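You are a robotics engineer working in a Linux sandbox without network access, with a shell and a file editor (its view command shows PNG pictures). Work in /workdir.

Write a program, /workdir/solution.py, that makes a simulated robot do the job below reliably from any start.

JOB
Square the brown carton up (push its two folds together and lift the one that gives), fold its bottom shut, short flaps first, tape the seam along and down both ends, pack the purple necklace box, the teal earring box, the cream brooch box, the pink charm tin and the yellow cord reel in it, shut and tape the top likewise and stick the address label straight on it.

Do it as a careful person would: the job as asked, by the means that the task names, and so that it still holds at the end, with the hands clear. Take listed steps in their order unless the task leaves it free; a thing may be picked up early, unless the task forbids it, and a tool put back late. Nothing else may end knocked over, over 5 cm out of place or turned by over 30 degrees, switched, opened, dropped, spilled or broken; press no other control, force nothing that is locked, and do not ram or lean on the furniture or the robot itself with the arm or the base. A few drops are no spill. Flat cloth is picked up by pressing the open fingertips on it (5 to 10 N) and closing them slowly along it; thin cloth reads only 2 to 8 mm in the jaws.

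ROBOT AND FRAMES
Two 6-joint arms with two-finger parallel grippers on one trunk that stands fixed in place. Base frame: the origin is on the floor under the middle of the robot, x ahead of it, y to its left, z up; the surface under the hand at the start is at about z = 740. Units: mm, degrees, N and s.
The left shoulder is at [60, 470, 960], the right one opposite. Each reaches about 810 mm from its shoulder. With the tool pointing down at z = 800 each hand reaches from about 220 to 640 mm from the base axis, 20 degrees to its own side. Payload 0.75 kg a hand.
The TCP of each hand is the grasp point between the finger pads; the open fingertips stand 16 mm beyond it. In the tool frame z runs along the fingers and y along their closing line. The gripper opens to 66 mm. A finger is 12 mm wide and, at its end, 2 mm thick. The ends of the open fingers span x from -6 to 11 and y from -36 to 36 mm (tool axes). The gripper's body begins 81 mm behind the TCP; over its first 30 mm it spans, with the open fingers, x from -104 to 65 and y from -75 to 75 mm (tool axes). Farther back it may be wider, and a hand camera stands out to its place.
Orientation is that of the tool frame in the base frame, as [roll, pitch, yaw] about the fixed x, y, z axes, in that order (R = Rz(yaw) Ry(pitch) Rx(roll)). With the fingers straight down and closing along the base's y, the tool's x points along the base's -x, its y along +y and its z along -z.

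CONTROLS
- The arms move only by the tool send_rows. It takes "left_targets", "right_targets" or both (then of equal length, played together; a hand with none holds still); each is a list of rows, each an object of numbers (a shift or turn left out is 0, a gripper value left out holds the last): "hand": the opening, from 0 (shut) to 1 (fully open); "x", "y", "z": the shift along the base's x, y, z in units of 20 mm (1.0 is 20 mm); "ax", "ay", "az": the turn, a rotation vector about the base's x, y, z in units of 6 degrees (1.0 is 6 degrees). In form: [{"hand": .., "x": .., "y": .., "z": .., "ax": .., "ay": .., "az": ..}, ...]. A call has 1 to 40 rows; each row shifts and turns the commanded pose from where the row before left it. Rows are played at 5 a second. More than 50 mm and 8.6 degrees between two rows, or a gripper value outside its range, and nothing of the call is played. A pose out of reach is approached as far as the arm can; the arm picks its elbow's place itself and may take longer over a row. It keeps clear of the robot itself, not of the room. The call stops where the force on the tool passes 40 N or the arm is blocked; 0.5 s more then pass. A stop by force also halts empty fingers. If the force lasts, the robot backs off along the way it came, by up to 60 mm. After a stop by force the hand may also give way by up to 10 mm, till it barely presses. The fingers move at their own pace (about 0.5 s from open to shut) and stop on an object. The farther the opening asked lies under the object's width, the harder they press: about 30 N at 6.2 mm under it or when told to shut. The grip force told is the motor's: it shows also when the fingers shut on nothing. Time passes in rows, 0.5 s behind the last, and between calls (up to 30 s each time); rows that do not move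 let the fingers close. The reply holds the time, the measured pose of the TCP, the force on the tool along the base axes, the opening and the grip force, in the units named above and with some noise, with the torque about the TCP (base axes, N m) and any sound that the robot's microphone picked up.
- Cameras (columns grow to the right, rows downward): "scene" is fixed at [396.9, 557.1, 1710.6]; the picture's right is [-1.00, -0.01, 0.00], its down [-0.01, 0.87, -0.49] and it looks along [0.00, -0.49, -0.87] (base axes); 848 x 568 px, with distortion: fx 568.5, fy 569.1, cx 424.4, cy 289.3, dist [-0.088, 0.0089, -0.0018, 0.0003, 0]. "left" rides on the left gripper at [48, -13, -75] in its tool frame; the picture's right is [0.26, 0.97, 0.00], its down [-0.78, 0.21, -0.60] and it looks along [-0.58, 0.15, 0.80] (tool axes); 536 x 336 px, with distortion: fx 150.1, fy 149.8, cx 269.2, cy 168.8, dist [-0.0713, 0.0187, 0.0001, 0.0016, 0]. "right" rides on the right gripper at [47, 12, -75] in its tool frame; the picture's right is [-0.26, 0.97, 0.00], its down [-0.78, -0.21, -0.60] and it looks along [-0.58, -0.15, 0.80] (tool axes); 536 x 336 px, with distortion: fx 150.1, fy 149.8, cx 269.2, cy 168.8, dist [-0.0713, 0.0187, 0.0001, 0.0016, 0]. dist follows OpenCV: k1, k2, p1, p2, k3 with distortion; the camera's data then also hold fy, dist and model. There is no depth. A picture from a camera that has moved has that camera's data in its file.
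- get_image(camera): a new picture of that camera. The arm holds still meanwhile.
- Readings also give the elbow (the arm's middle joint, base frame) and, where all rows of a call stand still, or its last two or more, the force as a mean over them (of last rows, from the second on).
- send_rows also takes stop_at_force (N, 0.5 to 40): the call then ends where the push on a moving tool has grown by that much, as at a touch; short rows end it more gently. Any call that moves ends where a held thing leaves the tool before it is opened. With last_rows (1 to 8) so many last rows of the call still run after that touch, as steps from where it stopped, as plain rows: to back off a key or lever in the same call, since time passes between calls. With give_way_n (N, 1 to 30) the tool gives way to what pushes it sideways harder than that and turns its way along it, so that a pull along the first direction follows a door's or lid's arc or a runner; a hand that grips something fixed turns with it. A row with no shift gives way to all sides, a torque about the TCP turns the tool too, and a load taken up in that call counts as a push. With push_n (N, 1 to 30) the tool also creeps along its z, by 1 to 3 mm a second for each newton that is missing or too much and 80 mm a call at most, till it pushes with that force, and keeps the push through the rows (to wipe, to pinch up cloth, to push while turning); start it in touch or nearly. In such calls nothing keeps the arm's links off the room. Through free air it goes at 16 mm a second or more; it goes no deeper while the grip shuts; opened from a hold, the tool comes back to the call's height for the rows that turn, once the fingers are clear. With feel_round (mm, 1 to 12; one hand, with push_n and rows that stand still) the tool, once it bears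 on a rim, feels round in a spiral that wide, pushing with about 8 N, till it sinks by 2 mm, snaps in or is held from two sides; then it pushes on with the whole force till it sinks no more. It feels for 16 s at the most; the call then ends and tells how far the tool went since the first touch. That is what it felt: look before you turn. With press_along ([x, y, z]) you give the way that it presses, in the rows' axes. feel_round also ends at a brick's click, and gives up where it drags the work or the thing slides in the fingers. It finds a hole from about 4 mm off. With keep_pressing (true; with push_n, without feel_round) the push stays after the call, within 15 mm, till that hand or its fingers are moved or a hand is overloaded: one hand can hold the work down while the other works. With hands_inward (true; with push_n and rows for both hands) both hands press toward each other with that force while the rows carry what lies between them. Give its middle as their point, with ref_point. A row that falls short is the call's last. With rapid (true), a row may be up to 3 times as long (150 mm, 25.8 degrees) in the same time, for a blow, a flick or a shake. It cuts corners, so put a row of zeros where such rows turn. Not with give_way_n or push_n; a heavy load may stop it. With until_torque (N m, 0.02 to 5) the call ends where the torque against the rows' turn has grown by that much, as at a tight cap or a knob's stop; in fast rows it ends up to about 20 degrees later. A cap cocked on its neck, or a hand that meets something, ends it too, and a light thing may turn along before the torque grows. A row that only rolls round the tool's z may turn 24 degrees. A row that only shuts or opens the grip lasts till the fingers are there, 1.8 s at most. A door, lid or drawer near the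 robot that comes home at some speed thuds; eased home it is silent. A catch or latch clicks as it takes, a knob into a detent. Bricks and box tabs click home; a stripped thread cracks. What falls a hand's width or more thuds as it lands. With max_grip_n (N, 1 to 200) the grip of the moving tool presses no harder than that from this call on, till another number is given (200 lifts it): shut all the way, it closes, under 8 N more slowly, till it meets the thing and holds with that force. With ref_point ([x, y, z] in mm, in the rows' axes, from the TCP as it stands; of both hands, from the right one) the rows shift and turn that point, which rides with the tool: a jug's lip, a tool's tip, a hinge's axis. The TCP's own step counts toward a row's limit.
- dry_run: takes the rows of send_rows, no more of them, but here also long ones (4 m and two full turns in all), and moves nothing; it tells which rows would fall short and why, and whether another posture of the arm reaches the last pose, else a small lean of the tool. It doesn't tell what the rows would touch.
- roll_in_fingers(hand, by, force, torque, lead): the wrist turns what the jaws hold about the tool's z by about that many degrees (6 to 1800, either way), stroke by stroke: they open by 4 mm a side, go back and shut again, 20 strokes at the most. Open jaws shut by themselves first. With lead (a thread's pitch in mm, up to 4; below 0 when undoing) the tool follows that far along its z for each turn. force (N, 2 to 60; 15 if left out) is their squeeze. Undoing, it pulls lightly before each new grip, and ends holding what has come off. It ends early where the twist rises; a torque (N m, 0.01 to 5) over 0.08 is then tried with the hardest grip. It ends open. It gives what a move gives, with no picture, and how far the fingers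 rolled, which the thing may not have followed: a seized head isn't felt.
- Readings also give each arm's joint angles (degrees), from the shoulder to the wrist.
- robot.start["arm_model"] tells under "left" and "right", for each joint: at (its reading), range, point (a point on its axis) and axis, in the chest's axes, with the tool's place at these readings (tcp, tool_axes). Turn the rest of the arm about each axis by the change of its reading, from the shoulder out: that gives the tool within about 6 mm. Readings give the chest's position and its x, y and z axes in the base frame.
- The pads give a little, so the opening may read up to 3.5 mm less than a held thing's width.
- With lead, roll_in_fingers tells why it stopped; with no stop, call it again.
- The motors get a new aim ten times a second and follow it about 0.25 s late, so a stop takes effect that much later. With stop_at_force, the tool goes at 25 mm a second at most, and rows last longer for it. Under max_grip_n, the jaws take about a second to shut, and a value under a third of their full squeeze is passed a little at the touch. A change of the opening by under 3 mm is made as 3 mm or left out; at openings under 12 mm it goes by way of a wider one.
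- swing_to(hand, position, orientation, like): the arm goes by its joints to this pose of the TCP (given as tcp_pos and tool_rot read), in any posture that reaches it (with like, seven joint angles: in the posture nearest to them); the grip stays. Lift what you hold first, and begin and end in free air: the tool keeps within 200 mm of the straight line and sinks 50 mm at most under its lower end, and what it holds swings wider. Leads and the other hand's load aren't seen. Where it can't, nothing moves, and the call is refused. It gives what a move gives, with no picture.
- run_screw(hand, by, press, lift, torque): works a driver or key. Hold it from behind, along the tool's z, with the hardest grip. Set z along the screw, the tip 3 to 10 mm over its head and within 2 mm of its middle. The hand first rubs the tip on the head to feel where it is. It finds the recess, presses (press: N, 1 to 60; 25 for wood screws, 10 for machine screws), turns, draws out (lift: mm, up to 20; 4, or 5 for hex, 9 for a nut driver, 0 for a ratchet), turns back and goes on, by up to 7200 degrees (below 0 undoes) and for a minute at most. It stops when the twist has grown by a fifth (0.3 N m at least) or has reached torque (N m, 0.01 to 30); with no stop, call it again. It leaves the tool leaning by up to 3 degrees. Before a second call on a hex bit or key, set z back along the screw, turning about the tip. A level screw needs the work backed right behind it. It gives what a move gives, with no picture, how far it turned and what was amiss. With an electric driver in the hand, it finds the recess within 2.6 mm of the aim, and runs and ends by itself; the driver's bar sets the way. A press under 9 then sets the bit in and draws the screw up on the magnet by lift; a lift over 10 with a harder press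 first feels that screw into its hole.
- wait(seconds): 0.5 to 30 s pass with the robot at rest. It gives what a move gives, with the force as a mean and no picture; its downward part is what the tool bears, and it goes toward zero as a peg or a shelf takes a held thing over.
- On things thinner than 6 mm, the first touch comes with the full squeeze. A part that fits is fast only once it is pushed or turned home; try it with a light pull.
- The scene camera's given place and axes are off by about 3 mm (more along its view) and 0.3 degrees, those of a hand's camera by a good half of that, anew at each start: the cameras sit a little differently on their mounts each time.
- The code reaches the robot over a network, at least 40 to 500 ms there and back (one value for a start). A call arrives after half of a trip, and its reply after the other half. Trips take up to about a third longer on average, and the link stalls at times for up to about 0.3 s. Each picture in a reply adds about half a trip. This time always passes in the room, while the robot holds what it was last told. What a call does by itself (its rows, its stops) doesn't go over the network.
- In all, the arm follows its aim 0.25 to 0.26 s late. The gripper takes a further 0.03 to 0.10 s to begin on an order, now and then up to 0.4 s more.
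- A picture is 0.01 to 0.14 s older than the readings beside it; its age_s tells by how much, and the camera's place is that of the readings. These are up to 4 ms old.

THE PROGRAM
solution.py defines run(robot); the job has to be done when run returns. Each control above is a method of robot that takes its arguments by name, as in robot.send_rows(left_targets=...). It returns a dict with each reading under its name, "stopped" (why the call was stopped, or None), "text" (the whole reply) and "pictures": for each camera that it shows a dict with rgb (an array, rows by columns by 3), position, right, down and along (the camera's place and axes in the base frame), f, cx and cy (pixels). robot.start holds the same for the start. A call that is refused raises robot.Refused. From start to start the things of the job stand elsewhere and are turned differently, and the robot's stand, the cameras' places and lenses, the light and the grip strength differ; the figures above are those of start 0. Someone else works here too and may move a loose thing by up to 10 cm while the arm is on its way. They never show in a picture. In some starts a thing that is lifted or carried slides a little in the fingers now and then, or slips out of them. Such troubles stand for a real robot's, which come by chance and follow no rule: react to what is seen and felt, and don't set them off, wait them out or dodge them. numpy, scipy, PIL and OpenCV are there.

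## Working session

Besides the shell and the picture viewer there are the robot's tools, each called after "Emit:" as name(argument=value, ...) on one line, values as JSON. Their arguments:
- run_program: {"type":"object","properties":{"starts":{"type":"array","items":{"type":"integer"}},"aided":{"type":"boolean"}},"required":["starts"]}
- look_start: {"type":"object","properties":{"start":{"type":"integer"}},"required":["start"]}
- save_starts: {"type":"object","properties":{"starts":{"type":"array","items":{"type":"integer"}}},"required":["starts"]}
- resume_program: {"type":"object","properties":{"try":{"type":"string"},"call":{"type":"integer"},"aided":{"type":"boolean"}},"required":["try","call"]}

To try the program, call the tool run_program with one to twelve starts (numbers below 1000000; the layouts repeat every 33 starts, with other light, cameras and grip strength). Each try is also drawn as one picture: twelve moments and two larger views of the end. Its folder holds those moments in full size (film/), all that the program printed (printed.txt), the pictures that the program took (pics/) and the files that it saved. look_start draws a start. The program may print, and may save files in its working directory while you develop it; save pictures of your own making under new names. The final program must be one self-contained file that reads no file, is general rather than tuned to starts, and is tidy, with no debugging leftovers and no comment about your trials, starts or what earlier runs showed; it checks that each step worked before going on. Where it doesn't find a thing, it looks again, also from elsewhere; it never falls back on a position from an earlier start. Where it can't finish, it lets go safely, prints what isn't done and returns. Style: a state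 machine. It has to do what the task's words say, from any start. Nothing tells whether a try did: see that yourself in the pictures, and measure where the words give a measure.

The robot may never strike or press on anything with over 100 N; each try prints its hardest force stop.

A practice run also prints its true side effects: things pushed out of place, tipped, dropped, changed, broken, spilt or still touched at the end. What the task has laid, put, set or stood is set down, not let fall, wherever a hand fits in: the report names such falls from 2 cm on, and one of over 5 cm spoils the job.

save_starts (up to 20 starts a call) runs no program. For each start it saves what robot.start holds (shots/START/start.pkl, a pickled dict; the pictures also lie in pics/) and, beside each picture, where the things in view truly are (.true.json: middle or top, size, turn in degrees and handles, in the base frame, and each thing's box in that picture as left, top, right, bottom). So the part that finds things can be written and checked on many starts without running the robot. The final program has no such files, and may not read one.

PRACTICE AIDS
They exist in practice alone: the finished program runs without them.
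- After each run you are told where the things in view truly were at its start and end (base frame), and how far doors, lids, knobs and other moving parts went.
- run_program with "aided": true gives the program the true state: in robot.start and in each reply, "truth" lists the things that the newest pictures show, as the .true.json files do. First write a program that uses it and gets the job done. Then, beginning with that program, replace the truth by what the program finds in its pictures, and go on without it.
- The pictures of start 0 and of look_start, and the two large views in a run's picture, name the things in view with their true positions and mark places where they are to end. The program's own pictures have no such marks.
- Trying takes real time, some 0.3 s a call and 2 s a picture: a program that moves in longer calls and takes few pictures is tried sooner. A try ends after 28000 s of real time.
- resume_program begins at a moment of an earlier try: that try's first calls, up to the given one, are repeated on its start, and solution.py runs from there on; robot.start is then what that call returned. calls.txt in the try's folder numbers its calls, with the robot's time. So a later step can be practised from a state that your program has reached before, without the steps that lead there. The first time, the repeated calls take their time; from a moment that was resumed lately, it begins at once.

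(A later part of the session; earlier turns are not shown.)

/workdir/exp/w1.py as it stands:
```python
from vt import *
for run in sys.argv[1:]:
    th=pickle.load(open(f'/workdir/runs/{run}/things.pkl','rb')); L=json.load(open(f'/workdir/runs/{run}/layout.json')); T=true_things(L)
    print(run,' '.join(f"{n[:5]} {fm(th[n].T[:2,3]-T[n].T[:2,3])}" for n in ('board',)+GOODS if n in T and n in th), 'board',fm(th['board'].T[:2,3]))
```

```bash
cd /workdir/exp; python3 w1.py $(cd ../runs; ls -d 118_start*) 2>&1 | tail -14; cat vt.py; cat ../src/bodies.py
```

```text
118_start66 board 0,2 neckl 2,0 earri 2,-0 brooc 2,-0 charm 4,1 cord  3,-0 board 460,338
118_start67 board 6,4 neckl 5,5 earri 5,4 brooc 4,5 charm 6,4 cord  5,4 board 593,346
118_start69 board 1,1 neckl 4,-1 earri 3,-1 brooc 3,-1 charm 3,-0 cord  2,-1 board 513,375
118_start70 board -246,-799 neckl 2,9 earri 1,-8 brooc 2,10 charm 168,-133 cord  -402,-955 board 207,-584
118_start71 board -3,2 neckl -5,1 earri -4,2 brooc -5,2 charm -4,2 cord  -5,1 board 581,366
118_start72 board -3,0 neckl 2,2 earri 0,2 brooc -0,1 charm -1,1 cord  -0,1 board 433,341
118_start73 board -8,0 neckl -8,2 earri -8,1 brooc -8,-0 charm -8,2 cord  -8,0 board 517,333
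118_start74 board 7,2 neckl 7,0 earri 7,1 brooc 6,1 charm 8,3 cord  7,1 board 496,390
118_start76 board 4,3 neckl 5,3 earri 4,3 brooc 5,2 charm 3,4 cord  3,2 board 472,355
118_start77 board 5,2 neckl 5,0 earri 4,1 brooc 4,2 charm 4,2 cord  3,2 board 599,382
118_start86 board 4,-3 neckl 4,-3 earri 5,-3 brooc 4,-2 charm 6,-0 cord  4,-1 board 578,316
118_start87 board -0,2 neckl 2,3 earri 2,1 brooc 2,2 charm 2,2 cord  1,2 board 428,364
import sys,glob; sys.path[:0]=['/workdir/src','/workdir/exp']
from dev import *
from sight import *
from edges import *
import __main__
def load(f,cal=True):
    d=pickle.load(open(f,'rb')); cam={'s':'scene','l':'left','r':'right'}[os.path.basename(f)[4]]
    if 'rgb' not in d['pic']: d['pic']['rgb']=cv2.imread(f[:-4]+'.png')[...,::-1]
    e=d.get('error',np.zeros(6)); c=os.path.dirname(f)+'/cal.pkl'
    for h in SIDE: d['arm'][h].stand=getattr(d['arm'][h],'stand',np.eye(4))
    if cal and os.path.exists(c):
        r=os.path.dirname(f)+'/ref.pkl'
        o,E,*G=pickle.load(open(r if os.path.exists(r) else c,'rb')); e=E[cam]
        for h in SIDE: d['arm'][h].offsets=o[h]; d['arm'][h].stand=inv(G[0]) if G else np.eye(4)
    v=View(cam,d['pic'],d['arm'],e); v.name=os.path.basename(f)[:-4]; v.d=d; v.truth={t['name']:t for t in d['truth'] or []}
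    return v
def views(run,pat='0*',cal=True): return [load(f,cal) for f in sorted(glob.glob(f'/workdir/runs/{run}/{pat}.pkl'))]
def sheet(ims,cols=4,scale=1,name='m'):
    ims=[cv2.resize(np.clip(i,0,255).astype(np.uint8),None,fx=scale,fy=scale,interpolation=cv2.INTER_CUBIC if scale>=1 else cv2.INTER_AREA) for i in ims]
    h=max(i.shape[0] for i in ims); w=max(i.shape[1] for i in ims); W=np.zeros((-(-len(ims)//cols)*h,cols*w,3),np.uint8)
    for k,i in enumerate(ims): W[k//cols*h:k//cols*h+i.shape[0],k%cols*w:k%cols*w+i.shape[1]]=i if i.ndim==3 else i[...,None]
    cv2.imwrite(f'/workdir/v/{name}.png',W[...,::-1])
def masked(v):
    im=v.rgb.copy(); im[v.free==0]=im[v.free==0]*0.8+[0,50,0]; return im
def overlay(v,boxes,others=(),scale=3,step=4,crop=True,color=(0,255,0),im=None,pad=15):
    im=cv2.resize(v.rgb,None,fx=scale,fy=scale,interpolation=cv2.INTER_CUBIC) if im is None else im
    P=np.vstack([apply(b.T,unit_edges(tuple(np.round(2*b.half/step).astype(int)),b.drum)[:8*int(np.round(2*b.half/step).sum()) if not b.drum else 6*int(np.round(2*b.half[0]/step)),0]*b.half) for b in boxes]); hid=np.any([b.hides(v.T[:3,3],P) for b in list(boxes)+list(others)],0)
    uv=v.project(P[~hid]) if (~hid).any() else np.zeros((0,2))
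    uv=uv[v.sees(uv[None])[0]] if len(uv) else uv
    for p in (uv+0.5)*scale-0.5: cv2.circle(im,(int(round(p[0])),int(round(p[1]))),0 if scale<3 else 1,color,-1)
    if crop and len(uv):
        a=np.maximum((uv.min(0)-pad)*scale,0).astype(int); b=((uv.max(0)+pad)*scale).astype(int); im=im[a[1]:b[1],a[0]:b[0]]
    return im
def fitto(im,w,h):
    s=min(w/im.shape[1],h/im.shape[0]); return cv2.resize(im,None,fx=s,fy=s,interpolation=cv2.INTER_AREA)
def state(run,call):
    t=float([l.split()[1] for l in open(f'/workdir/runs/{run}/calls.txt') if l.split()[0]==str(call)][0])
    lo=os.path.getmtime(f'/workdir/runs/{run}/solution.py')-6000
    fs=[f for f in glob.glob('/workdir/states/*.pkl') if abs(float(os.path.basename(f).split('_')[0])-t)<0.5]
    js=[j for j in (pickle.load(open(f,'rb')) for f in sorted(fs,key=os.path.getmtime)) if j.hands.n==call]
    return js[-1]
def why(room,ways,but=(),opening=None):
    out={}
    runs={s:[room.arm[s].solve(T) for T in w] for s,w in ways.items()}
    for s,run in runs.items():
        if any(q is None for q in run): out['reach '+s]=[i for i,q in enumerate(run) if q is None]; continue
        Q=np.array(run); e=[room.ease(s,q) for q in Q]; out['ease '+s[0]]=(round(min(e)),int(np.argmin(e)))
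        base=room.clearance(s,Q,[],opening); out['self '+s[0]]=(round(base.min()),int(base.argmin()))
        for b in room.boxes(but):
            c=room.clearance(s,Q,[b],opening); c[c>=base]=99; k=b.name+' '+s[0]
            if c.min()<out.get(k,(20,))[0]: out[k]=(round(c.min()),int(c.argmin()))
    if len(runs)==2 and not any(k.startswith('reach') for k in out):
        c=[room.clearance('left',a,body(room.arm['right'],b),opening)[0]/2 for a,b in zip(runs['left'],runs['right'])]; out['arms']=(round(min(c)),int(np.argmin(c)))
    return {k:v for k,v in out.items() if k.startswith('reach') or v[0]<16}
class Off(Eyes):
    """Eyes on saved pictures"""
    def __init__(s,vs):
        import types
        d=vs[-1].d; s.arm=d['arm']; s.room=Room(s.arm); s.things=s.room.things=d['things']; s.tables={}; s.vs=vs; s.notes=[]; s.G=d.get('G',np.eye(4))
        s.truth={}; [s.truth.update(v.truth) for v in vs]
        for v in vs: s.toned(v)
    def look(s,*c): return s.vs
    def note(s,*a): s.notes.append(a)
def groups(run,pat):
    fs=sorted(glob.glob(f'/workdir/runs/{run}/{pat}.pkl')); out=[]
    for f in fs:
        n=int(os.path.basename(f)[:4])
        if out and n==out[-1][-1][0]+1: out[-1].append((n,f))
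        else: out.append([(n,f)])
    return [[f for _,f in g] for g in out]
from geom import *

# ---------------------------------------------------------------- shapes

TABLE = 740.0
CARD, LENGTH, WIDTH, HEIGHT, FLAP = 3.5, 220.0, 150.0, 101.0, 76.5
WALLS = ("front", "left", "back", "right")
SHORT, LONG = ("left", "right"), ("front", "back")
BOTTOM, TOP = -1, 1
OPEN = 66.0
TIP = vec(0, 0, 16)


@functools.lru_cache(None)
def unit_edges(counts, drum):
    """For a box of half size one: points on its edges, the way each edge runs, and the normals of the faces that meet there."""
    marks = [(2 * np.arange(count) + 1) / max(count, 1) - 1 for count in counts]
    if drum:
        rows = [(out + Z * z, np.cross(Z, out), out, Z * z) for a in np.linspace(0, 360, 3 * counts[0], endpoint=False)
                for out in [rot(Z, a) @ X] for z in (1, -1)]
        rows += [(rot(Z, a) @ X + Z * z, Z, rot(Z, a - 4) @ X, rot(Z, a + 4) @ X) for a in range(0, 360, 8) for z in marks[2]]
    else:
        rows = [(way * s + u * a + v * b, way, u * a, v * b) for k in range(3) for way, u, v in [np.roll(np.eye(3), -k, 0)]
                for s in marks[k] for a in (1, -1) for b in (1, -1)]
    return np.array(rows).reshape(-1, 4, 3)


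class Box:
    """A block, or a drum round its z axis: its middle and axes, and its size."""

    def __init__(self, T, size, name="", drum=False):
        self.T, self.half, self.name, self.drum = T, np.asarray(size, float) / 2, name, drum

    def moved(self, T, name=None):
        return Box(T @ self.T, 2 * self.half, self.name if name is None else name, self.drum)

    def distance(self, P):
        local = (P - self.T[:3, 3]) @ self.T[:3, :3]
        if self.drum:
            d = np.stack([np.hypot(local[..., 0], local[..., 1]), np.abs(local[..., 2])], -1) - self.half[1:]
        else:
            d = np.abs(local) - self.half
        return np.sqrt((np.maximum(d, 0) ** 2).sum(-1)) + np.minimum(d.max(-1), 0)

    def frame(self, step=12.0):
        """Points along its edges."""
        if self.drum:
            a = np.linspace(0, 2 * np.pi, math.ceil(2 * np.pi * self.half[0] / step), endpoint=False)
            P = np.vstack([np.column_stack([np.cos(a), np.sin(a), np.full(len(a), z)]) for z in (-1, 0, 1)]) * self.half
        else:
            axes = [np.linspace(-h, h, math.ceil(2 * h / step) + 1) for h in self.half]
            P = np.stack(np.meshgrid(*axes), -1).reshape(-1, 3)
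            P = P[(np.abs(P) > self.half - 1e-6).sum(1) >= 2]
        return apply(self.T, P)

    def hides(self, eye, P, shrink=0.3):
        """Which points lie behind it or in it, as seen from somewhere."""
        half = np.maximum(self.half - shrink, 0.01)
        origin = (eye - self.T[:3, 3]) @ self.T[:3, :3]
        ways = (P - eye) @ self.T[:3, :3] + 1e-9
        enter, leave = np.sort([(-half - origin) / ways, (half - origin) / ways], axis=0)
        if self.drum:
            square = (ways[:, :2] ** 2).sum(1)
            middle = -(ways[:, :2] @ origin[:2]) / square
            chord = np.sqrt(np.maximum(middle ** 2 - (origin[:2] @ origin[:2] - half[0] ** 2) / square, 0))
            enter[:, 0], leave[:, 0] = middle - chord, middle + chord
        return np.maximum(enter.max(1), 0) < np.minimum(leave.min(1), 1)


def block(x, y, z, T=np.eye(4), name="", drum=False):
    """A box between limits along the axes of a frame."""
    limits = np.array([x, y, z], float)
    return Box(T @ pose(limits.mean(1)), limits[:, 1] - limits[:, 0], name, drum)


def beam(a, b, width):
    return Box(pose((a + b) / 2, aim(b - a, x=vec(0.1, 0.2, 1))), (width, width, np.linalg.norm(b - a)), drum=True)


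class Thing:
    """A rigid thing: its pose, and its parts in its own frame."""

    def __init__(self, name, T, parts=None):
        self.name, self.T, self.parts = name, T, parts or SHAPES[name]

    def boxes(self, T=None):
        return [part.moved(self.T if T is None else T, self.name) for part in self.parts]


ROLLER, ROLLER_RADIUS = vec(141.5, -50, 0), 11.5
SHAPES = {
    "necklace box": [Box(np.eye(4), (125, 50, 28))],
    "earring box": [Box(np.eye(4), (52, 46, 32))],
    "brooch box": [Box(np.eye(4), (56, 50, 30))],
    "charm tin": [Box(np.eye(4), (48, 48, 35), drum=True)],
    "cord reel": [Box(np.eye(4), (46, 46, 36), drum=True)],
    "board": [Box(np.eye(4), (190, 300, 11))],
    "gun": [block((-152, -23), (-27.5, -6.5), (-14, 14)), block((-17, 90), (-44.5, 62.5), (-24, 24), drum=True),
            block((129.8, 153.2), (-62.2, -38.8), (-27, 26), drum=True), block((-1.5, 74.5), (-29, 47), (24, 24.6), drum=True),
            block((85, 140), (-52, -22), (-29, 25)), block((-40, 90), (-30, 26), (-29, -25))],
    "feeder": [block((-33, 85), (-60, 60), (-75, -1))],
    "label": [Box(np.eye(4), (114, 76, 0.2))],
    "easel": [block((0, 297), (-210, 210), (-4, 0), pose(R=rot(Y, -62))), block((20, 200), (-205, 205), (0, 30))],
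    "table": [block((0, 800), (-600, 600), (-30, 0))],
    "side wall": [block((-700, 800), (-900, -610), (-140, 1000))],
    "odds and ends": [block((555, 800), (-600, 600), (0, 110))],
}
GOODS = tuple(SHAPES)[:5]


class Carton:
    """The carton: x runs along it to the left wall, y to the back wall and z to its top."""

    name = "carton"

    def __init__(self, T, corner=2.0, flaps=None):
        self.T, self.corner = T, corner
        self.flaps = dict(flaps or {(end, wall): 0.0 for end in (BOTTOM, TOP) for wall in WALLS})

    def copy(self, T=None, corner=None):
        return Carton(self.T if T is None else T, self.corner if corner is None else corner, self.flaps)

    def stands(self):
        return abs(self.T[2, 2]) > 0.7

    def settled(self):
        """The same carton, resting on the table."""
        out = self.copy()
        if not self.stands():
            down = self.wall(self.facing(-Z))[:3, 1]
            out.T = pose(self.T[:3, 3], from_rotvec(np.degrees(np.cross(down, -Z))) @ self.T[:3, :3])
        out.T = shifted(out.T, Z * (TABLE - min(box.T[2, 3] - np.abs(box.T[2, :3]) @ box.half for box in out.boxes())))
        return out

    @staticmethod
    def span(wall):
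        return (LENGTH, HEIGHT) if wall in LONG else (WIDTH, HEIGHT - 2 * CARD)

    def wall(self, wall):
        """The middle of a wall: y points out of the carton and z to its top."""
        across = vec(-cosd(self.corner), sind(self.corner), 0)
        sign = 1 if wall in ("left", "back") else -1
        out, middle = (Y, across * WIDTH / 2) if wall in LONG else (np.cross(across, Z), X * LENGTH / 2)
        return self.T @ pose(sign * (middle + out * CARD / 2), aim(Z, y=sign * out))

    def facing(self, way, among=WALLS):
        """The wall whose outside looks most nearly that way."""
        return max(among, key=lambda wall: self.wall(wall)[:3, 1] @ way)

    def flap(self, end, wall, angle=None):
        """The middle of a flap's crease: y points out of its outer face and z to its free edge."""
        angle = self.flaps[end, wall] if angle is None else angle
        return self.wall(wall) @ pose(end * Z * self.span(wall)[1] / 2, aim(end * Z, y=Y) @ rot(X, angle))

    def boxes(self):
        out = [Box(self.wall(w), (self.span(w)[0], CARD, self.span(w)[1]), f"carton {w} wall") for w in WALLS]
        return out + [Box(self.flap(e, w) @ pose(Z * FLAP / 2), (self.span(w)[0] - 2 * CARD, CARD, FLAP),
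                          f"carton {w} {'top' if e == TOP else 'bottom'} flap") for e, w in self.flaps]


FINGER_SLICES = [[z] + [np.interp(z, (-72, -36, 16), size) for size in ((-27, -27, -4), (23, 23, 9), (5, 3, 0), (26, 24, 2))]
                 for z in (16, 10, 3, -4, -12, -22, -36, -48, -60, -72)]
FINGER = np.array([[x, y, z] for z, x0, x1, y0, y1 in FINGER_SLICES for x in (x0, x1) for y in (y0, y1)])
PALM = [block((-35, 25), (-75, 75), (-108, -72)), block((40, 60), (-23, 23), (-88, -65)),
        block((-40, 28), (-32, 32), (-165, -108)), block((-25, 25), (-35, 35), (-222, -165)),
        block((-21, 21), (-22, 22), (-33, 0), pose((-82.5, 0, -102), rot(Y, 25))), block((-75, -35), (-22, 22), (-140, -105))]
PALM_POINTS = np.vstack([box.frame(16) for box in PALM])


def fingers(opening):
    return np.vstack([(FINGER + [0, opening / 2, 0]) * [1, s, 1] for s in (1, -1)])


def finger_boxes(opening):
    return [block((x0, x1), sorted((s * opening / 2, s * (opening / 2 + thick))), z)
            for s in (1, -1) for x0, x1, thick, z in ((-27, 23, 25, (-72, -20)), (-17, 17, 14, (-20, 0)), (-9, 12, 7, (0, 16)))]
```

```bash
cd /workdir; cat src/edges.py; cat src/dev.py; ls runs/118_start70 | head -50
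```

```text
from sight import *

# ---------------------------------------------------------------- fitting shapes to pictures

Fit = collections.namedtuple("Fit", "x score share")
STEPS = np.arange(-16, 17)


class Edges:
    """The edges of a shape that some pictures show, and how they move in them with the unknowns of the shape and the cameras."""

    def __init__(self, views, shape, x, others, spacing, places=None):
        boxes = shape(x)
        units = [unit_edges(tuple(np.round(2 * box.half / spacing).astype(int)), box.drum) for box in boxes]
        variants = [x] + [x + d for d in np.eye(len(x)) / 100]
        clouds = [np.vstack([apply(box.T, rows[:, 0] * box.half) for box, rows in zip(shape(y), units)]) for y in variants]
        seats = np.array([places(y) if places else [view.T for view in views] for y in variants])
        way, *faces = np.vstack([rows[:, 1:] @ box.T[:3, :3].T for box, rows in zip(boxes, units)]).transpose(1, 0, 2)
        P, self.sights, slopes, scales = clouds[0], [], [np.zeros((0, len(x)))], [np.zeros(0)]
        for view, seat in zip(views, seats.swapaxes(0, 1)):
            eye = seat[0, :3, 3]
            far = np.linalg.norm(P - eye, axis=1)
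            first, second = (((eye - P) * face).sum(1) > 0 for face in faces)
            shown = (first != second) | first & ((faces[0] * faces[1]).sum(1) < 0.5)
            shown &= view.sees(view.project(P, seat[0])) & (np.abs((way * (P - eye)).sum(1)) < 0.95 * far)
            for box in boxes + list(others):
                shown[shown] = ~box.hides(eye, P[shown])
            if shown.any():
                uv, *moved = (view.project(cloud[shown], T) for cloud, T in zip(clouds, seat))
                normal = (view.project(P[shown] + way[shown] / 10, seat[0]) - uv) @ [[0, 1], [-1, 0]]
                normal /= np.linalg.norm(normal, axis=1, keepdims=True) + 1e-9
                self.sights.append((view, uv, normal))
                slopes.append(((np.reshape(moved, (-1,) + uv.shape) - uv) * normal).sum(-1).T * 100)
                scales.append(view.f[0] / far[shown])
        self.slopes = np.vstack(slopes)
        self.slack = np.hypot(0.7, 0.8 * np.concatenate(scales))

    def strengths(self, step):
        """How strong an edge lies at each of some steps across each point, from 0 to 1."""
        out, done = [np.zeros((0, len(STEPS)))], 0
        for view, uv, normal in self.sights:
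            stride = step[done:done + len(uv), None, None]
            line = uv[:, None] + normal[:, None] * stride * STEPS[:, None]
            across, along = normal[:, None] * np.maximum(stride / 2, 0.75), normal[:, None] @ [[0, 1], [-1, 0]]
            a, b = (sum(view.sample(view.soft, line + across * sign + along * k) for k in (-2, 0, 2)) / 3 for sign in (1, -1))
            change = (a - b) / ((a + b).mean(1, keepdims=True) / 2 + 12)
            out.append(np.sqrt(3 * change.var(-1) + change.mean(-1) ** 2) * view.sees(line))
            done += len(uv)
        change = np.vstack(out)
        return change / (change + 0.12)

    def crests(self):
        """Where the pictures have edges near each point, in units of its slack, and how strong they are."""
        strength = self.strengths(self.slack / 2)
        before, here, after = strength[:, :-2], strength[:, 1:-1], strength[:, 2:]
        shift = (after - before) / (2 * np.maximum(2 * here - before - after, 1e-6))
        return (STEPS[1:-1] + np.clip(shift, -0.5, 0.5)) / 2, np.where((here > before) & (here >= after) & (np.minimum(before, after) > 0), here, 0)

    def gains(self, loose=1.0):
        """For each point, how much better than by chance it lies on an edge."""
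        offs, heights = self.crests()
        on, *beside = ((heights * np.exp(-0.5 * ((offs - by) / loose) ** 2)).max(1) for by in (0, -6, -4, 4, 6))
        return on - np.mean(beside, axis=0)


def polish(views, shape, x, stiffness, others, spacing, places=None):
    """Draws a shape onto the edges that lie near it, while a stiffness holds its unknowns toward nought."""
    for loose in (1.8, 1.0):
        edges = Edges(views, shape, x, others, spacing, places)
        offs, heights = edges.crests()
        slopes, move = edges.slopes / edges.slack[:, None], 0 * x
        for _ in range(6):
            off = offs - (slopes @ move)[:, None]
            near = heights * np.exp(-0.5 * (off / loose) ** 2)
            pick = np.arange(len(off)), near.argmax(1)
            weighted = slopes * near[pick][:, None]
            move += np.linalg.solve(weighted.T @ slopes + stiffness, weighted.T @ off[pick] - stiffness @ (x + move))
        x = x + move
    return x


def fit(views, shape, spread, others=(), spacing=12.0, rounds=3):
    """Finds the unknowns, each within its spread of nought, that lay a shape's edges on those in the pictures."""
    spread = np.asarray(spread, float)
    x, rng = np.zeros(len(spread)), np.random.default_rng(0)
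    for reach in (spread / 15 ** (k / rounds) for k in range(rounds)):
        edges = Edges(views, shape, x, others, spacing)
        if len(edges.slack) < 6:
            return Fit(x, 0.0, 0.0)
        step = np.maximum(np.abs(edges.slopes) @ reach / 14, 0.6)
        table = cv2.GaussianBlur(cv2.dilate(edges.strengths(step), np.ones((1, 1 + 2 * (len(x) > 3)))), (5, 1), 1.0)
        tries = np.vstack([0 * x, rng.uniform(-reach, reach, (min(12 ** len(x), 6000), len(x)))])
        cells = np.clip(np.rint(tries @ edges.slopes.T / step).astype(int) - STEPS[0], 0, len(STEPS) - 1)
        x = x + tries[table[np.arange(len(step)), cells].sum(1).argmax()]
    x = polish(views, shape, x, np.diag(4 / spread ** 2), others, spacing)
    gains = Edges(views, lambda _: shape(x), x[:0], others, spacing).gains()
    return Fit(x, gains.sum(), gains.sum() / (len(gains) + 10))


def slid(T, x):
    """A pose slid over the table and turned about the upright through its own middle."""
    return pose(T[:3, 3] + [x[0], x[1], 0], rot(Z, x[2]) @ T[:3, :3])
"""Development helpers: resumable state, truth, printing."""
import pickle, os, time, json, sys, traceback
from job import *
from scipy.optimize import least_squares
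np.set_printoptions(precision=1, suppress=True, linewidth=200, legacy='1.25')
NAMES = {'purple necklace box':'necklace box','teal earring box':'earring box','cream brooch box':'brooch box','pink charm tin':'charm tin','yellow cord reel':'cord reel','grey project board':'board','red tape gun':'gun','address label':'label'}
fm = lambda v, m='%.0f': ','.join(m % x for x in np.ravel(v))
def key(r):
    return '/workdir/states/%s_%s_%s.pkl' % (r['t'], '_'.join(map(str, r['left_tcp_pos'])), '_'.join(map(str, r['right_tcp_pos'])))
def nearest(r):
    want = np.array([r['t'], *r['left_tcp_pos'], *r['right_tcp_pos']]); c = []
    for f in os.listdir('/workdir/states'):
        d = np.abs(np.array(f[:-4].split('_'), float) - want)
        if d[0] < 0.35 and d[1:].max() < 1.2: c.append((round(d[0], 1) + (d[1:].max() > 0.55), -os.path.getmtime('/workdir/states/' + f), f))
    return '/workdir/states/' + min(c)[2]
def txt(a):
    if isinstance(a, dict): return '{' + ' '.join(f'{str(k)[:1]}:{txt(v)}' for k, v in a.items()) + '}'
    if isinstance(a, np.ndarray): return fm(a, '%.1f')
    if isinstance(a, float): return '%.1f' % a
    return str(a)
class Bot(Mover):
    n = 0
    def __getstate__(s): return {k: v for k, v in s.__dict__.items() if k not in ('robot', 'reply')}
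    def call(s, name, **kw):
        s.n += 1
        if not hasattr(s, 'heard'): s.heard = collections.Counter()
        r = super().call(name, **kw)
        for l in r['text'].split('\n'):
            if 'heard' in l and 'rip' not in l: print(f'    [{s.n}]', l)
        return r
    def play(s, *a, **kw):
        r = super().play(*a, **kw)
        if r: print(f'    [{s.n}] STOP', r[:400 if 'FULL' in os.environ else 90])
        return r
    def free(s, left=None, right=None, **kw):
        try: super().free(left, right, **kw)
        finally:
            for h, w in (('left', left), ('right', right)):
                if w is not None and gap(s.arm[h].at, w[-1] if isinstance(w, list) else w)[0] > 5: s.show('SHORT', h[0])
    def show(s, tag='', hands='lr'):
        out = f'  [{s.n}] {tag}'
        for h in SIDE:
            if h[0] not in hands: continue
            a = s.arm[h]; T = a.at; G = a.goal
            out += f' | {h[0].upper()} p={fm(T[:3,3])} e={fm(T[:3,3]-G[:3,3])} r={fm(to_rotvec(T[:3,:3]@G[:3,:3].T))} F={fm(a.force)} j={a.jaws:.0f}'
        print(out)
def gun_true(t, prior):
    c = np.array(t['centre']); h = np.array(t['handles'][0]) - c
    def res(v):
        R = from_rotvec(v) @ prior[:3, :3]
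        return np.r_[R @ vec(-93.2, -17, 0) - h, np.degrees(np.arccos(np.clip(R[2, 2], -1, 1))) - t['tilt'], wrap(heading(R[:, 0]) - t['yaw']) * np.hypot(*R[:2, 0]), v * 0.05]
    return pose(c, from_rotvec(least_squares(res, vec(.1, .1, .1)).x) @ prior[:3, :3])
def carton_true(truth, guess=None):
    if guess is None:
        t = truth['brown carton']; A = rot(Z, t['yaw'] + 180) @ X; guess = Carton(pose(t['centre'], np.column_stack([A, Z, np.cross(A, Z)])))
    c = guess.copy(); T0 = c.T; obs = []
    for k, t in truth.items():
        if not k.startswith('brown carton') or 'inside' in k: continue
        w = k.split()[2:]
        if not w: obs.append(('wall', 'front', t))
        elif w[1] == 'wall':
            obs.append(('wall', w[0], t)); c.corner = t['now'] if w[0] != 'back' else 180 - t['now']
        else:
            e = TOP if w[1] == 'top' else BOTTOM; c.flaps[e, w[0]] = t['now']; obs.append((e, w[0], t))
    if not obs: return c
    def res(v):
        c.T = pose(T0[:3, 3] + v[:3], from_rotvec(v[3:]) @ T0[:3, :3]); r = [v * 0.003]
        for e, w, t in obs:
            if e == 'wall': r.append(c.wall(w)[:3, 3] - t['centre'])
            else:
                F = c.flap(e, w); r += [F[:3, 3] - t['pivot'], apply(F, Z * FLAP / 2) - t['centre'], 60 * np.cross(F[:3, 0], t['axis'])]
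        return np.concatenate(r)
    s = least_squares(res, np.ones(6) * 0.01); r = res(s.x); c.err = np.abs(r[6:]).max()
    return c
def ctxt(c): return f'c={fm(c.T[:3,3])} x={fm(c.T[:3,0],"%.2f")} z={fm(c.T[:3,2],"%.2f")} th={c.corner:.1f} B={fm([c.flaps[BOTTOM,w] for w in WALLS])} T={fm([c.flaps[TOP,w] for w in WALLS])}'
def true_things(truth):
    out = {}
    for k, t in truth.items():
        if k not in NAMES: continue
        n = NAMES[k]; out[n] = Thing(n, pose(t['centre'], rot(Z, t['yaw'] + 90 * (n == 'label'))), SHAPES[n]); out[n].tilt = t.get('tilt', 0)
        if n == 'label': out['feeder'] = Thing('feeder', out[n].T, SHAPES['feeder'])
    return out
class DevEyes(Eyes):
    truth = {}; all = None; G = np.eye(4)
    def look(s, *cams):
        s.truth = {}; return super().look(*cams)
    def take(s, cam):
        r = s.hands.call('get_image', camera=cam); p = r['pictures'][cam]
        s.truth.update({t['name']: t for t in r.get('truth', [])}); s.all = dict(s.all or {}, **s.truth)
        nm = f'{s.hands.n:04d}{cam[0]}_{s.job.state}'
        cv2.imwrite(nm + '.png', p['rgb'][..., ::-1])
        pickle.dump(dict(pic={k: v for k, v in p.items() if k != 'rgb'}, truth=r.get('truth'), arm=s.hands.arm, things=s.things, error=s.seats[cam], G=s.G, guesses=s.job.guesses), open(nm + '.pkl', 'wb'))
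        return View(cam, p, s.arm, s.seats[cam])
    def survey(s, views):
        s.quiet = True; m = super().survey(views); s.quiet = False
        json.dump(s.all, open('layout.json', 'w')); pickle.dump(s.things, open('things.pkl', 'wb'))
        print('grip', [s.arm[h].squeeze for h in SIDE])
        if s.all and not m:
            th = true_things(s.all); th['carton'] = carton_true(s.all); N = [n for n in th if n not in ('feeder', 'board')]
            A = np.array([th[n].T[:3, 3] for n in N]); B = np.array([s.things[n].T[:3, 3] for n in N])
            x = least_squares(lambda x: (apply(pose((x[0], x[1], 0), rot(Z, x[2])), A) - B)[:, :2].ravel(), [0, 0, 0.1], loss='cauchy').x
            s.G = pose((x[0], x[1], 0), rot(Z, x[2])); print('G', fm(x, '%.1f'), 'errors', ' '.join(fm(d) for d in (B - apply(s.G, A))[:, :2]))
        return m
    quiet = False
    def note(s, kind, *a):
        n = f'    [{s.hands.n}]'
        if kind == 'carton':
            c, share, reach = a
            if c is None: print(n, 'CARTON NOT SEEN'); return
            out = ''
            if 'brown carton' in s.truth or any(k.startswith('brown carton') for k in s.truth):
                t = carton_true(s.truth, c.copy(inv(s.G) @ c.T)); t.T = s.G @ t.T; d = gap(t.T, c.T); e = upper(t); f = [c.flaps[e, w] - t.flaps[e, w] for w in WALLS]
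                if d[0] > 4 or d[1] > 2 or abs(t.corner - c.corner) > 3 or (s.job.state == 'check' and c.stands() and e not in s.job.taped and np.abs(f).max() > 6): out = f'ERR {fm(c.T[:3,3]-t.T[:3,3])} {d[1]:.0f} th {c.corner-t.corner:.0f} fl {fm(f)}'
            if out or s.job.state in ('check', 'recover') or gap(c.T, s.things['carton'].T)[0] > 6:
                print(n, f'c={fm(c.T[:3,3])} yaw={heading(c.T[:3,0] if abs(c.T[2,0])<0.7 else c.T[:3,2]):.0f} th={c.corner:.0f} fl={fm([c.flaps[upper(c),w] for w in WALLS])} off=%.0f/%.0f' % gap(c.T, s.things['carton'].T), f'{share:.2f}' + '+' * (reach > 0), out)
        elif kind == 'find':
            name, T, top = a; t = true_things(s.truth).get(name)
            if s.quiet:
                if top < 0.07: print(n, 'weak', name, '%.3f' % top)
            elif T is None: print(n, 'no', name)
            else:
                d = T[:3, 3] - apply(s.G, t.T[:3, 3]) if t else 0 * Z; m = np.linalg.norm(T[:3, 3] - s.things[name].T[:3, 3])
                if np.linalg.norm(d) > 4 or m > 5 or top < 0.06: print(n, name, 'ERR', fm(d), 'moved %.0f' % m, '%.3f' % top)
        elif kind == 'held':
            name, T, share = a; out = ''; arm = s.arm['right' if name == 'gun' else 'left']
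            if T is None: print(n, 'HELD NOT SEEN'); return
            if name == 'gun' and 'red tape gun' in s.truth: e = apply(T, ROLLER) - apply(s.G @ gun_true(s.truth['red tape gun'], T), ROLLER)
            elif name in true_things(s.truth): e = T[:3, 3] - apply(s.G, true_things(s.truth)[name].T[:3, 3])
            else: e = 0 * Z
            d = gap(T, arm.at @ arm.hold)
            if np.abs(e).max() > 5 or d[0] > 9 + 8 * (name == 'gun') or share < 0.22: print(n, 'held', name, 'moved %.0f/%.0f' % d, '%.2f' % share, 'ERR', fm(e))
        elif kind == 'label':
            S = inv(seam_frame(s.things['carton'])); L = S @ a[0]; t = s.truth.get('address label'); out = ''
            if t: out = f"true {fm(apply(S @ s.G, t['centre']))} yaw {wrap(t['yaw'] + heading((S @ s.G)[:3, 0]), 90):.0f} z {fm(t['foot_top_z'])}"
            print(n, 'label', fm(L[:2, 3]), 'yaw %.1f' % wrap(heading(L[:3, 0]), 180), '%.2f' % a[1], out)
        else: print(n, kind, *(('%.2f' % x if isinstance(x, float) else txt(x)) for x in a))
def note(s, *a): print(f'    [{s.hands.n}]', *map(txt, a))
Job.note = note
Job.astray = np.eye(4)
def mark(job):
    """makes a moment that can be resumed"""
    if job.state in ('check', None): return
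    job.hands.play({'left': [(job.arm['left'].aimed, job.arm['left'].push)]}, {}); job.eyes.truth = {}
    pickle.dump(job, open(key(job.hands.reply), 'wb'))
    print(f'[{job.hands.n}] t={job.hands.reply["t"]:.0f} {job.state}')
def begin(robot):
    if robot.start['t'] > 0:
        job = pickle.load(open(nearest(robot.start), 'rb')); job.hands.robot = robot; job.hands.reply = robot.start
        return job
    hands = Bot(robot)
    job = Job(hands, DevEyes(hands)); job.eyes.job = job
    return job
def drive(job, until=()):
    try:
        while job.state and job.state not in until:
            job.step(); mark(job)
    except Exception:
        print(traceback.format_exc()[-700:]); return False
    return True
CAMS = dict(left=([48, -13, -75], [[0.26, 0.97, 0], [-0.78, 0.21, -0.6], [-0.58, 0.15, 0.8]]), right=([47, 12, -75], [[-0.26, 0.97, 0], [-0.78, -0.21, -0.6], [-0.58, -0.15, 0.8]]))
def camera_pose(h, p, target, up=Z, low=22):
    """tool pose with the camera at p, the target `low` degrees above the picture's middle"""
    u, _, vt = np.linalg.svd(np.column_stack(CAMS[h][1])); C = u @ vt @ rot(X, low)
    a = unit(target - p); d = unit(-up + a * (up @ a)); W = np.column_stack([np.cross(d, a), d, a])
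    return place(CAMS[h][0], p, W @ C.T)
def trace(job, cams=('scene',), what='carton'):
    """prints the truth after every move"""
    hands = job.hands; play = Bot.play
    def traced(s, *a, **k):
        r = play(s, *a, **k); e = job.eyes; e.truth = {}
        for cam in cams: e.take(cam)
        if what == 'carton' and any(k.startswith('brown') for k in e.truth):
            trace.c = carton_true(e.truth, getattr(trace, 'c', job.carton)); c = trace.c.copy(e.G @ trace.c.T)
            print('   ', s.n, f'c={fm(c.T[:3,3])} roll={np.degrees(np.arcsin(c.T[2,0])):.0f} tip={np.degrees(np.arcsin(c.T[2,2])):.0f} th={c.corner:.0f} low={min(b.frame(300)[:,2].min() for b in c.boxes()):.0f}', 'tips', *(fm(apply(inv(c.T), apply(s.arm[h].at, EDGE + Y * y)) - apply(inv(c.T), folds(c)[h])) for h in SIDE for y in (33, -33)), 'F', *(fm(s.arm[h].force[1:]) for h in SIDE))
        elif what in e.truth: t = e.truth[what]; print('   ', s.n, t['centre'], t.get('yaw'), t.get('tilt'), t.get('foot_top_z')); s.show()
        return r
    Bot.play = traced
def roller(j, tag=''):
    e = j.eyes; a = j.arm['right']; e.truth = {}; e.take('scene')
    if 'red tape gun' not in e.truth: e.take('right')
    c = carton_true(e.truth, j.carton.copy(inv(e.G) @ j.carton.T)); S = seam_frame(c); T = gun_true(e.truth['red tape gun'], a.at @ a.hold); M = inv(seam_frame(j.carton))
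    print(tag, 'goal', fm(apply(M @ a.goal @ a.hold, ROLLER)), 'at', fm(apply(M @ a.at @ a.hold, ROLLER)), 'true', fm(apply(inv(S) @ T, ROLLER)), 'play', fm(to_rotvec((inv(a.at @ a.hold) @ e.G @ T)[:3, :3])), 'carton', fm((M @ e.G @ S)[:2, 3]), 'F', fm(M[:3, :3] @ a.force), 'rips', j.hands.heard['rip'])
0004l_survey.pkl
0004l_survey.png
0005r_survey.pkl
0005r_survey.png
0008l_survey.pkl
0008l_survey.png
0009r_survey.pkl
0009r_survey.png
0012l_survey.pkl
0012l_survey.png
0013r_survey.pkl
0013r_survey.png
0014s_survey.pkl
0014s_survey.png
0017l_survey.pkl
0017l_survey.png
0018r_survey.pkl
0018r_survey.png
0021l_survey.pkl
0021l_survey.png
0022r_survey.pkl
0022r_survey.png
0025l_survey.pkl
0025l_survey.png
0026r_survey.pkl
0026r_survey.png
0029l_survey.pkl
0029l_survey.png
0030r_survey.pkl
0030r_survey.png
0033l_survey.pkl
0033l_survey.png
0034r_survey.pkl
0034r_survey.png
0035s_survey.pkl
0035s_survey.png
0038l_survey.pkl
0038l_survey.png
0039r_survey.pkl
0039r_survey.png
0042l_survey.pkl
0042l_survey.png
0043r_survey.pkl
0043r_survey.png
0046s_check.pkl
0046s_check.png
0047l_check.pkl
0047l_check.png
0048r_check.pkl
0048r_check.png
```

```bash
cd /workdir; cat src/sight.py; ls -d runs/*/ | awk -F'[/_]' '{print $2}' | sort | uniq -c | tail -30; for d in runs/1*; do [ -f $d/things.pkl ] && [ -f $d/0046s_check.pkl ] && echo -n "$(basename $d) "; done; nproc; df -h /workdir | tail -1
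```

```text
from ways import *

# ---------------------------------------------------------------- pictures


def nudge(v):
    """The small motion given by three shifts and three turns."""
    return pose(v[:3], from_rotvec(v[3:]))


def own_fingers(opening):
    """Clouds of points that fill the fingers with their holders, as the hand's own camera sees them."""
    holder = block((-27, 27), (8, 42), (-72, -44)).frame(100)
    return [(P + [0, opening / 2, 0]) * [1, s, 1] for s in (1, -1) for P in (FINGER, holder)] + [PALM[0].frame(100)]


class View:
    """One picture with its lens, its place and the pixels that the robot hides."""

    def __init__(self, camera, picture, arms, error):
        self.camera = camera
        self.rgb = np.asarray(picture["rgb"], np.float32)
        self.f, self.c = vec(picture["f"], picture.get("fy", picture["f"])), vec(picture["cx"], picture["cy"]) - 0.5
        self.dist = np.array(picture.get("dist", np.zeros(5)), float)
        u, _, vt = np.linalg.svd(np.column_stack([picture["right"], picture["down"], picture["along"]]))
        self.T = self.told = pose(picture["position"], u @ vt)
        self.soft = cv2.GaussianBlur(self.rgb, (0, 0), 0.7)
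        self.log = np.log(self.soft + 12)
        self.free = np.ones(self.rgb.shape[:2], np.uint8)
        if camera in SIDE:
            arm = arms[camera]
            self.q, self.seat = arm.q.copy(), inv(forward(camera, arm.q)[0]) @ self.told
            self.hide([apply(arm.raw, P) for P in own_fingers(arm.jaws)], 6)
        self.T = arms["left"].stand @ self.place(arms[camera].offsets if camera in SIDE else None, error)
        self.hide([box.frame(200) for side, arm in arms.items() if side != camera for box in body(arm, arm.q, False)], 8)

    def place(self, offsets, error):
        """Where the camera was, given what the joints misread and how the camera sits off its mount."""
        return (forward(self.camera, self.q + offsets)[0] @ self.seat if self.camera in SIDE else self.told) @ nudge(error)

    def project(self, P, T=None):
        Q = apply(inv(self.T if T is None else T), P)
        z = np.maximum(Q[..., 2], np.hypot(Q[..., 0], Q[..., 1]) / 4 + 1e-6)
        x, y = Q[..., 0] / z, Q[..., 1] / z
        k1, k2, p1, p2, k3 = self.dist
        r = np.minimum(x * x + y * y, 5.0)
        g = 1 + r * (k1 + r * (k2 + r * k3))
        return np.stack([x * g + 2 * p1 * x * y + p2 * (r + 2 * x * x), y * g + p1 * (r + 2 * y * y) + 2 * p2 * x * y], -1) * self.f + self.c

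    def hide(self, clouds, margin):
        for P in clouds:
            if (apply(inv(self.T), P)[:, 2] > 0).any():
                hull = cv2.convexHull(np.round(self.project(P)).astype(np.int32))
                cv2.fillConvexPoly(self.free, hull, 0)
                cv2.polylines(self.free, [hull], True, 0, 2 * margin)

    def sample(self, image, uv, smooth=cv2.INTER_LINEAR):
        if not uv.size:
            return np.zeros(uv.shape[:-1] + image.shape[2:])
        flat = np.asarray(uv, np.float32).reshape(-1, uv.shape[-2], 2)
        return cv2.remap(image, flat, None, smooth).reshape(uv.shape[:-1] + image.shape[2:])

    def sees(self, uv):
        return (self.sample(self.free, uv, cv2.INTER_NEAREST) > 0) & (np.abs(uv - vec(*self.free.shape[::-1]) / 2) < vec(*self.free.shape[::-1]) / 2 - 3).all(-1)

    def rectified(self, plane, cell):
        """The picture as it would lie on a flat box, and where it shows that box sharply enough."""
        size = np.ceil(2 * plane.half[:2] / cell).astype(int)
        P = apply(plane.T, np.dstack([*np.meshgrid(*map(np.arange, size)), np.zeros(size[::-1])]) * cell - plane.half * [1, 1, 0])
        uv = self.project(P)
        coarse = np.minimum(*(np.linalg.norm(np.gradient(uv, axis=axis), axis=-1) for axis in (0, 1))) < cell / 7
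        return self.sample(self.log, uv), self.sees(uv) & ~coarse


# ---------------------------------------------------------------- calibration

TABLE_TOP = block((200, 900), (-680, 560), (755, 755))
POSTER = block((0, 360), (-320, 260), (0, 0), pose((690, 0, TABLE), rot(Y, -65)))


def peak(scores):
    """The place of the highest score, to a fraction of a cell; None if it is on the rim or has a rival."""
    _, top, _, (u, v) = cv2.minMaxLoc(scores)
    if top < 0.75 or not (0 < u < scores.shape[1] - 1 and 0 < v < scores.shape[0] - 1):
        return None
    if cv2.circle(scores.copy(), (u, v), 4, -1, -1).max() > top - 0.05:
        return None
    near = scores[v - 1:v + 2, u - 1:u + 2].astype(float)
    slope = vec(near[1, 2] - near[1, 0], near[2, 1] - near[0, 1]) / 2
    twist = (near[0, 0] + near[2, 2] - near[0, 2] - near[2, 0]) / 4
    bend = np.array([[near[1, 0] + near[1, 2] - 2 * top, twist], [twist, near[0, 1] + near[2, 1] - 2 * top]])
    return vec(u, v) - np.clip(np.linalg.solve(bend - 1e-6 * np.eye(2), slope), -1, 1)


def matches(views, plane, cell, half, reach):
    """Spots that two pictures both show near a plane: the two pictures, the way to the spot in each, and the plane."""
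    rim = half + reach
    maps = []
    for view in views:
        image, seen = view.rectified(plane, cell)
        whole = cv2.erode(seen.astype(np.uint8), np.ones((2 * half + 1,) * 2, np.uint8), borderValue=0)
        spots = cv2.goodFeaturesToTrack(image.mean(2), 40, 0.01, half, mask=whole, blockSize=half | 1) if whole.any() else None
        maps.append((np.pad(image, ((rim, rim), (rim, rim), (0, 0))), whole, [] if spots is None else spots[:, 0].astype(int)))
    out = []
    for a, b in itertools.permutations(range(len(views)), 2):
        (image, _, spots), (second, whole, _) = maps[a], maps[b]
        for u, v in spots:
            if whole[v, u]:
                patch = image[v + reach:v + reach + 2 * half + 1, u + reach:u + reach + 2 * half + 1]
                found = peak(cv2.matchTemplate(second[v:v + 2 * rim + 1, u:u + 2 * rim + 1], patch, cv2.TM_CCOEFF_NORMED))
                if found is not None:
                    P = [apply(plane.T, np.r_[vec(u, v) + shift, 0] * cell - plane.half * [1, 1, 0]) for shift in (0, found - reach)]
                    out.append((a, b, unit(apply(inv(views[a].T), P[0])), unit(apply(inv(views[b].T), P[1])), plane.T))
    return out


def mismatch(places, a, b, way_a, way_b, planes, relief):
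    """By how many mm two cameras disagree on each spot, which may stand off its plane by about relief."""
    hits, slopes = [], []
    for T, way in ((places[a], way_a), (places[b], way_b)):
        origin = np.einsum("nij,ni->nj", planes[:, :3, :3], T[:, :3, 3] - planes[:, :3, 3])
        way = np.einsum("nij,nik,nk->nj", planes[:, :3, :3], T[:, :3, :3], way)
        slopes.append(way[:, :2] / way[:, 2:])
        hits.append(origin[:, :2] - origin[:, 2:] * slopes[-1])
    apart, drift = hits[0] - hits[1], (slopes[0] - slopes[1]) * relief
    height = -(apart * drift).sum(1) / (1 + (drift * drift).sum(1))
    return np.column_stack([apart + height[:, None] * drift, height])


def robust_fit(residuals, x, spread, noise, rounds=8):
    """Fits unknowns that lie within about spread of nought to rows of residuals, giving little weight to wild rows."""
    for _ in range(rounds):
        r = residuals(x)
        J = np.stack([(residuals(x + d) - r) / d.sum() for d in np.diag(spread) / 1e3], -1)
        weighted = J * ((noise / (noise ** 2 + (r * r).sum(1))) ** 2)[:, None, None]
        weighted, J = weighted.reshape(-1, len(x)), J.reshape(-1, len(x))
        x = x - np.linalg.solve(weighted.T @ J + np.diag(spread ** -2), weighted.T @ r.ravel() + x / spread ** 2)
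    return x


ERROR_SPREAD = np.r_[np.tile([1.5, 1.5, 1.5, 3.5, 3.5, 3.5], 2), np.tile([1.8, 1.8, 1.8, 0.17, 0.17, 0.17], 2), 7, 7, 7, 0.6, 0.6, 0.6]


def unpack(errors):
    """What the joints of each arm misread, and how each camera sits off its mount."""
    return dict(zip(SIDE, errors[:12].reshape(2, 6))), dict(zip((*SIDE, "scene"), errors[12:30].reshape(3, 6)))


def seated(views, errors):
    offsets, seats = unpack(errors)
    return np.array([view.place(offsets.get(view.camera), seats[view.camera]) for view in views])


def calibrate(views):
    """The errors of the joints and the cameras that make all pictures agree."""
    errors = np.zeros(len(ERROR_SPREAD))
    for cell, half, reach, relief, noise in ((5, 11, 16, 1, 25), (4, 10, 8, 3, 8), (2.5, 9, 6, 15, 3), (2, 8, 6, 40, 1.2)):
        spots = [spot for plane in (TABLE_TOP, POSTER)[:1 + (cell < 3)] for spot in matches(views, plane, cell, half, reach)]
        if len(spots) < 60:
            raise Trouble("the pictures have too little in common")
        spots = [np.array(column) for column in zip(*spots)]
        errors = robust_fit(lambda x: mismatch(seated(views, x), *spots, relief), errors, ERROR_SPREAD, noise)
        for view, T in zip(views, seated(views, errors)):
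            view.T = T
    if np.median(np.linalg.norm(mismatch(seated(views, errors), *spots, relief), axis=1)) > 2.5:
        raise Trouble("the pictures do not agree")
    return errors
      3 087
      3 090
      6 091
      6 092
      8 093
      1 094
      1 095
      3 096
      1 097
      1 098
      1 099
      1 100
      1 101
      1 102
      1 103
     12 104
      1 105
      1 106
     12 107
     12 108
      1 109
      1 110
      1 111
      1 112
      1 113
      1 114
      1 115
     12 116
      1 117
     12 118
104_start12 104_start13 104_start14 104_start15 104_start16 104_start17 104_start18 104_start19 104_start20 104_start21 104_start22 104_start23 107_start1 107_start11 107_start13 107_start25 107_start26 107_start27 107_start28 107_start29 107_start30 107_start31 108_start33 108_start35 108_start36 108_start37 108_start38 108_start39 108_start40 108_start41 108_start43 108_start46 108_start60 108_start65 118_start66 118_start67 118_start69 118_start70 118_start71 118_start72 118_start73 118_start74 118_start76 118_start77 118_start86 118_start87 2
/dev/vda        252G   16G   66G  20% /
```

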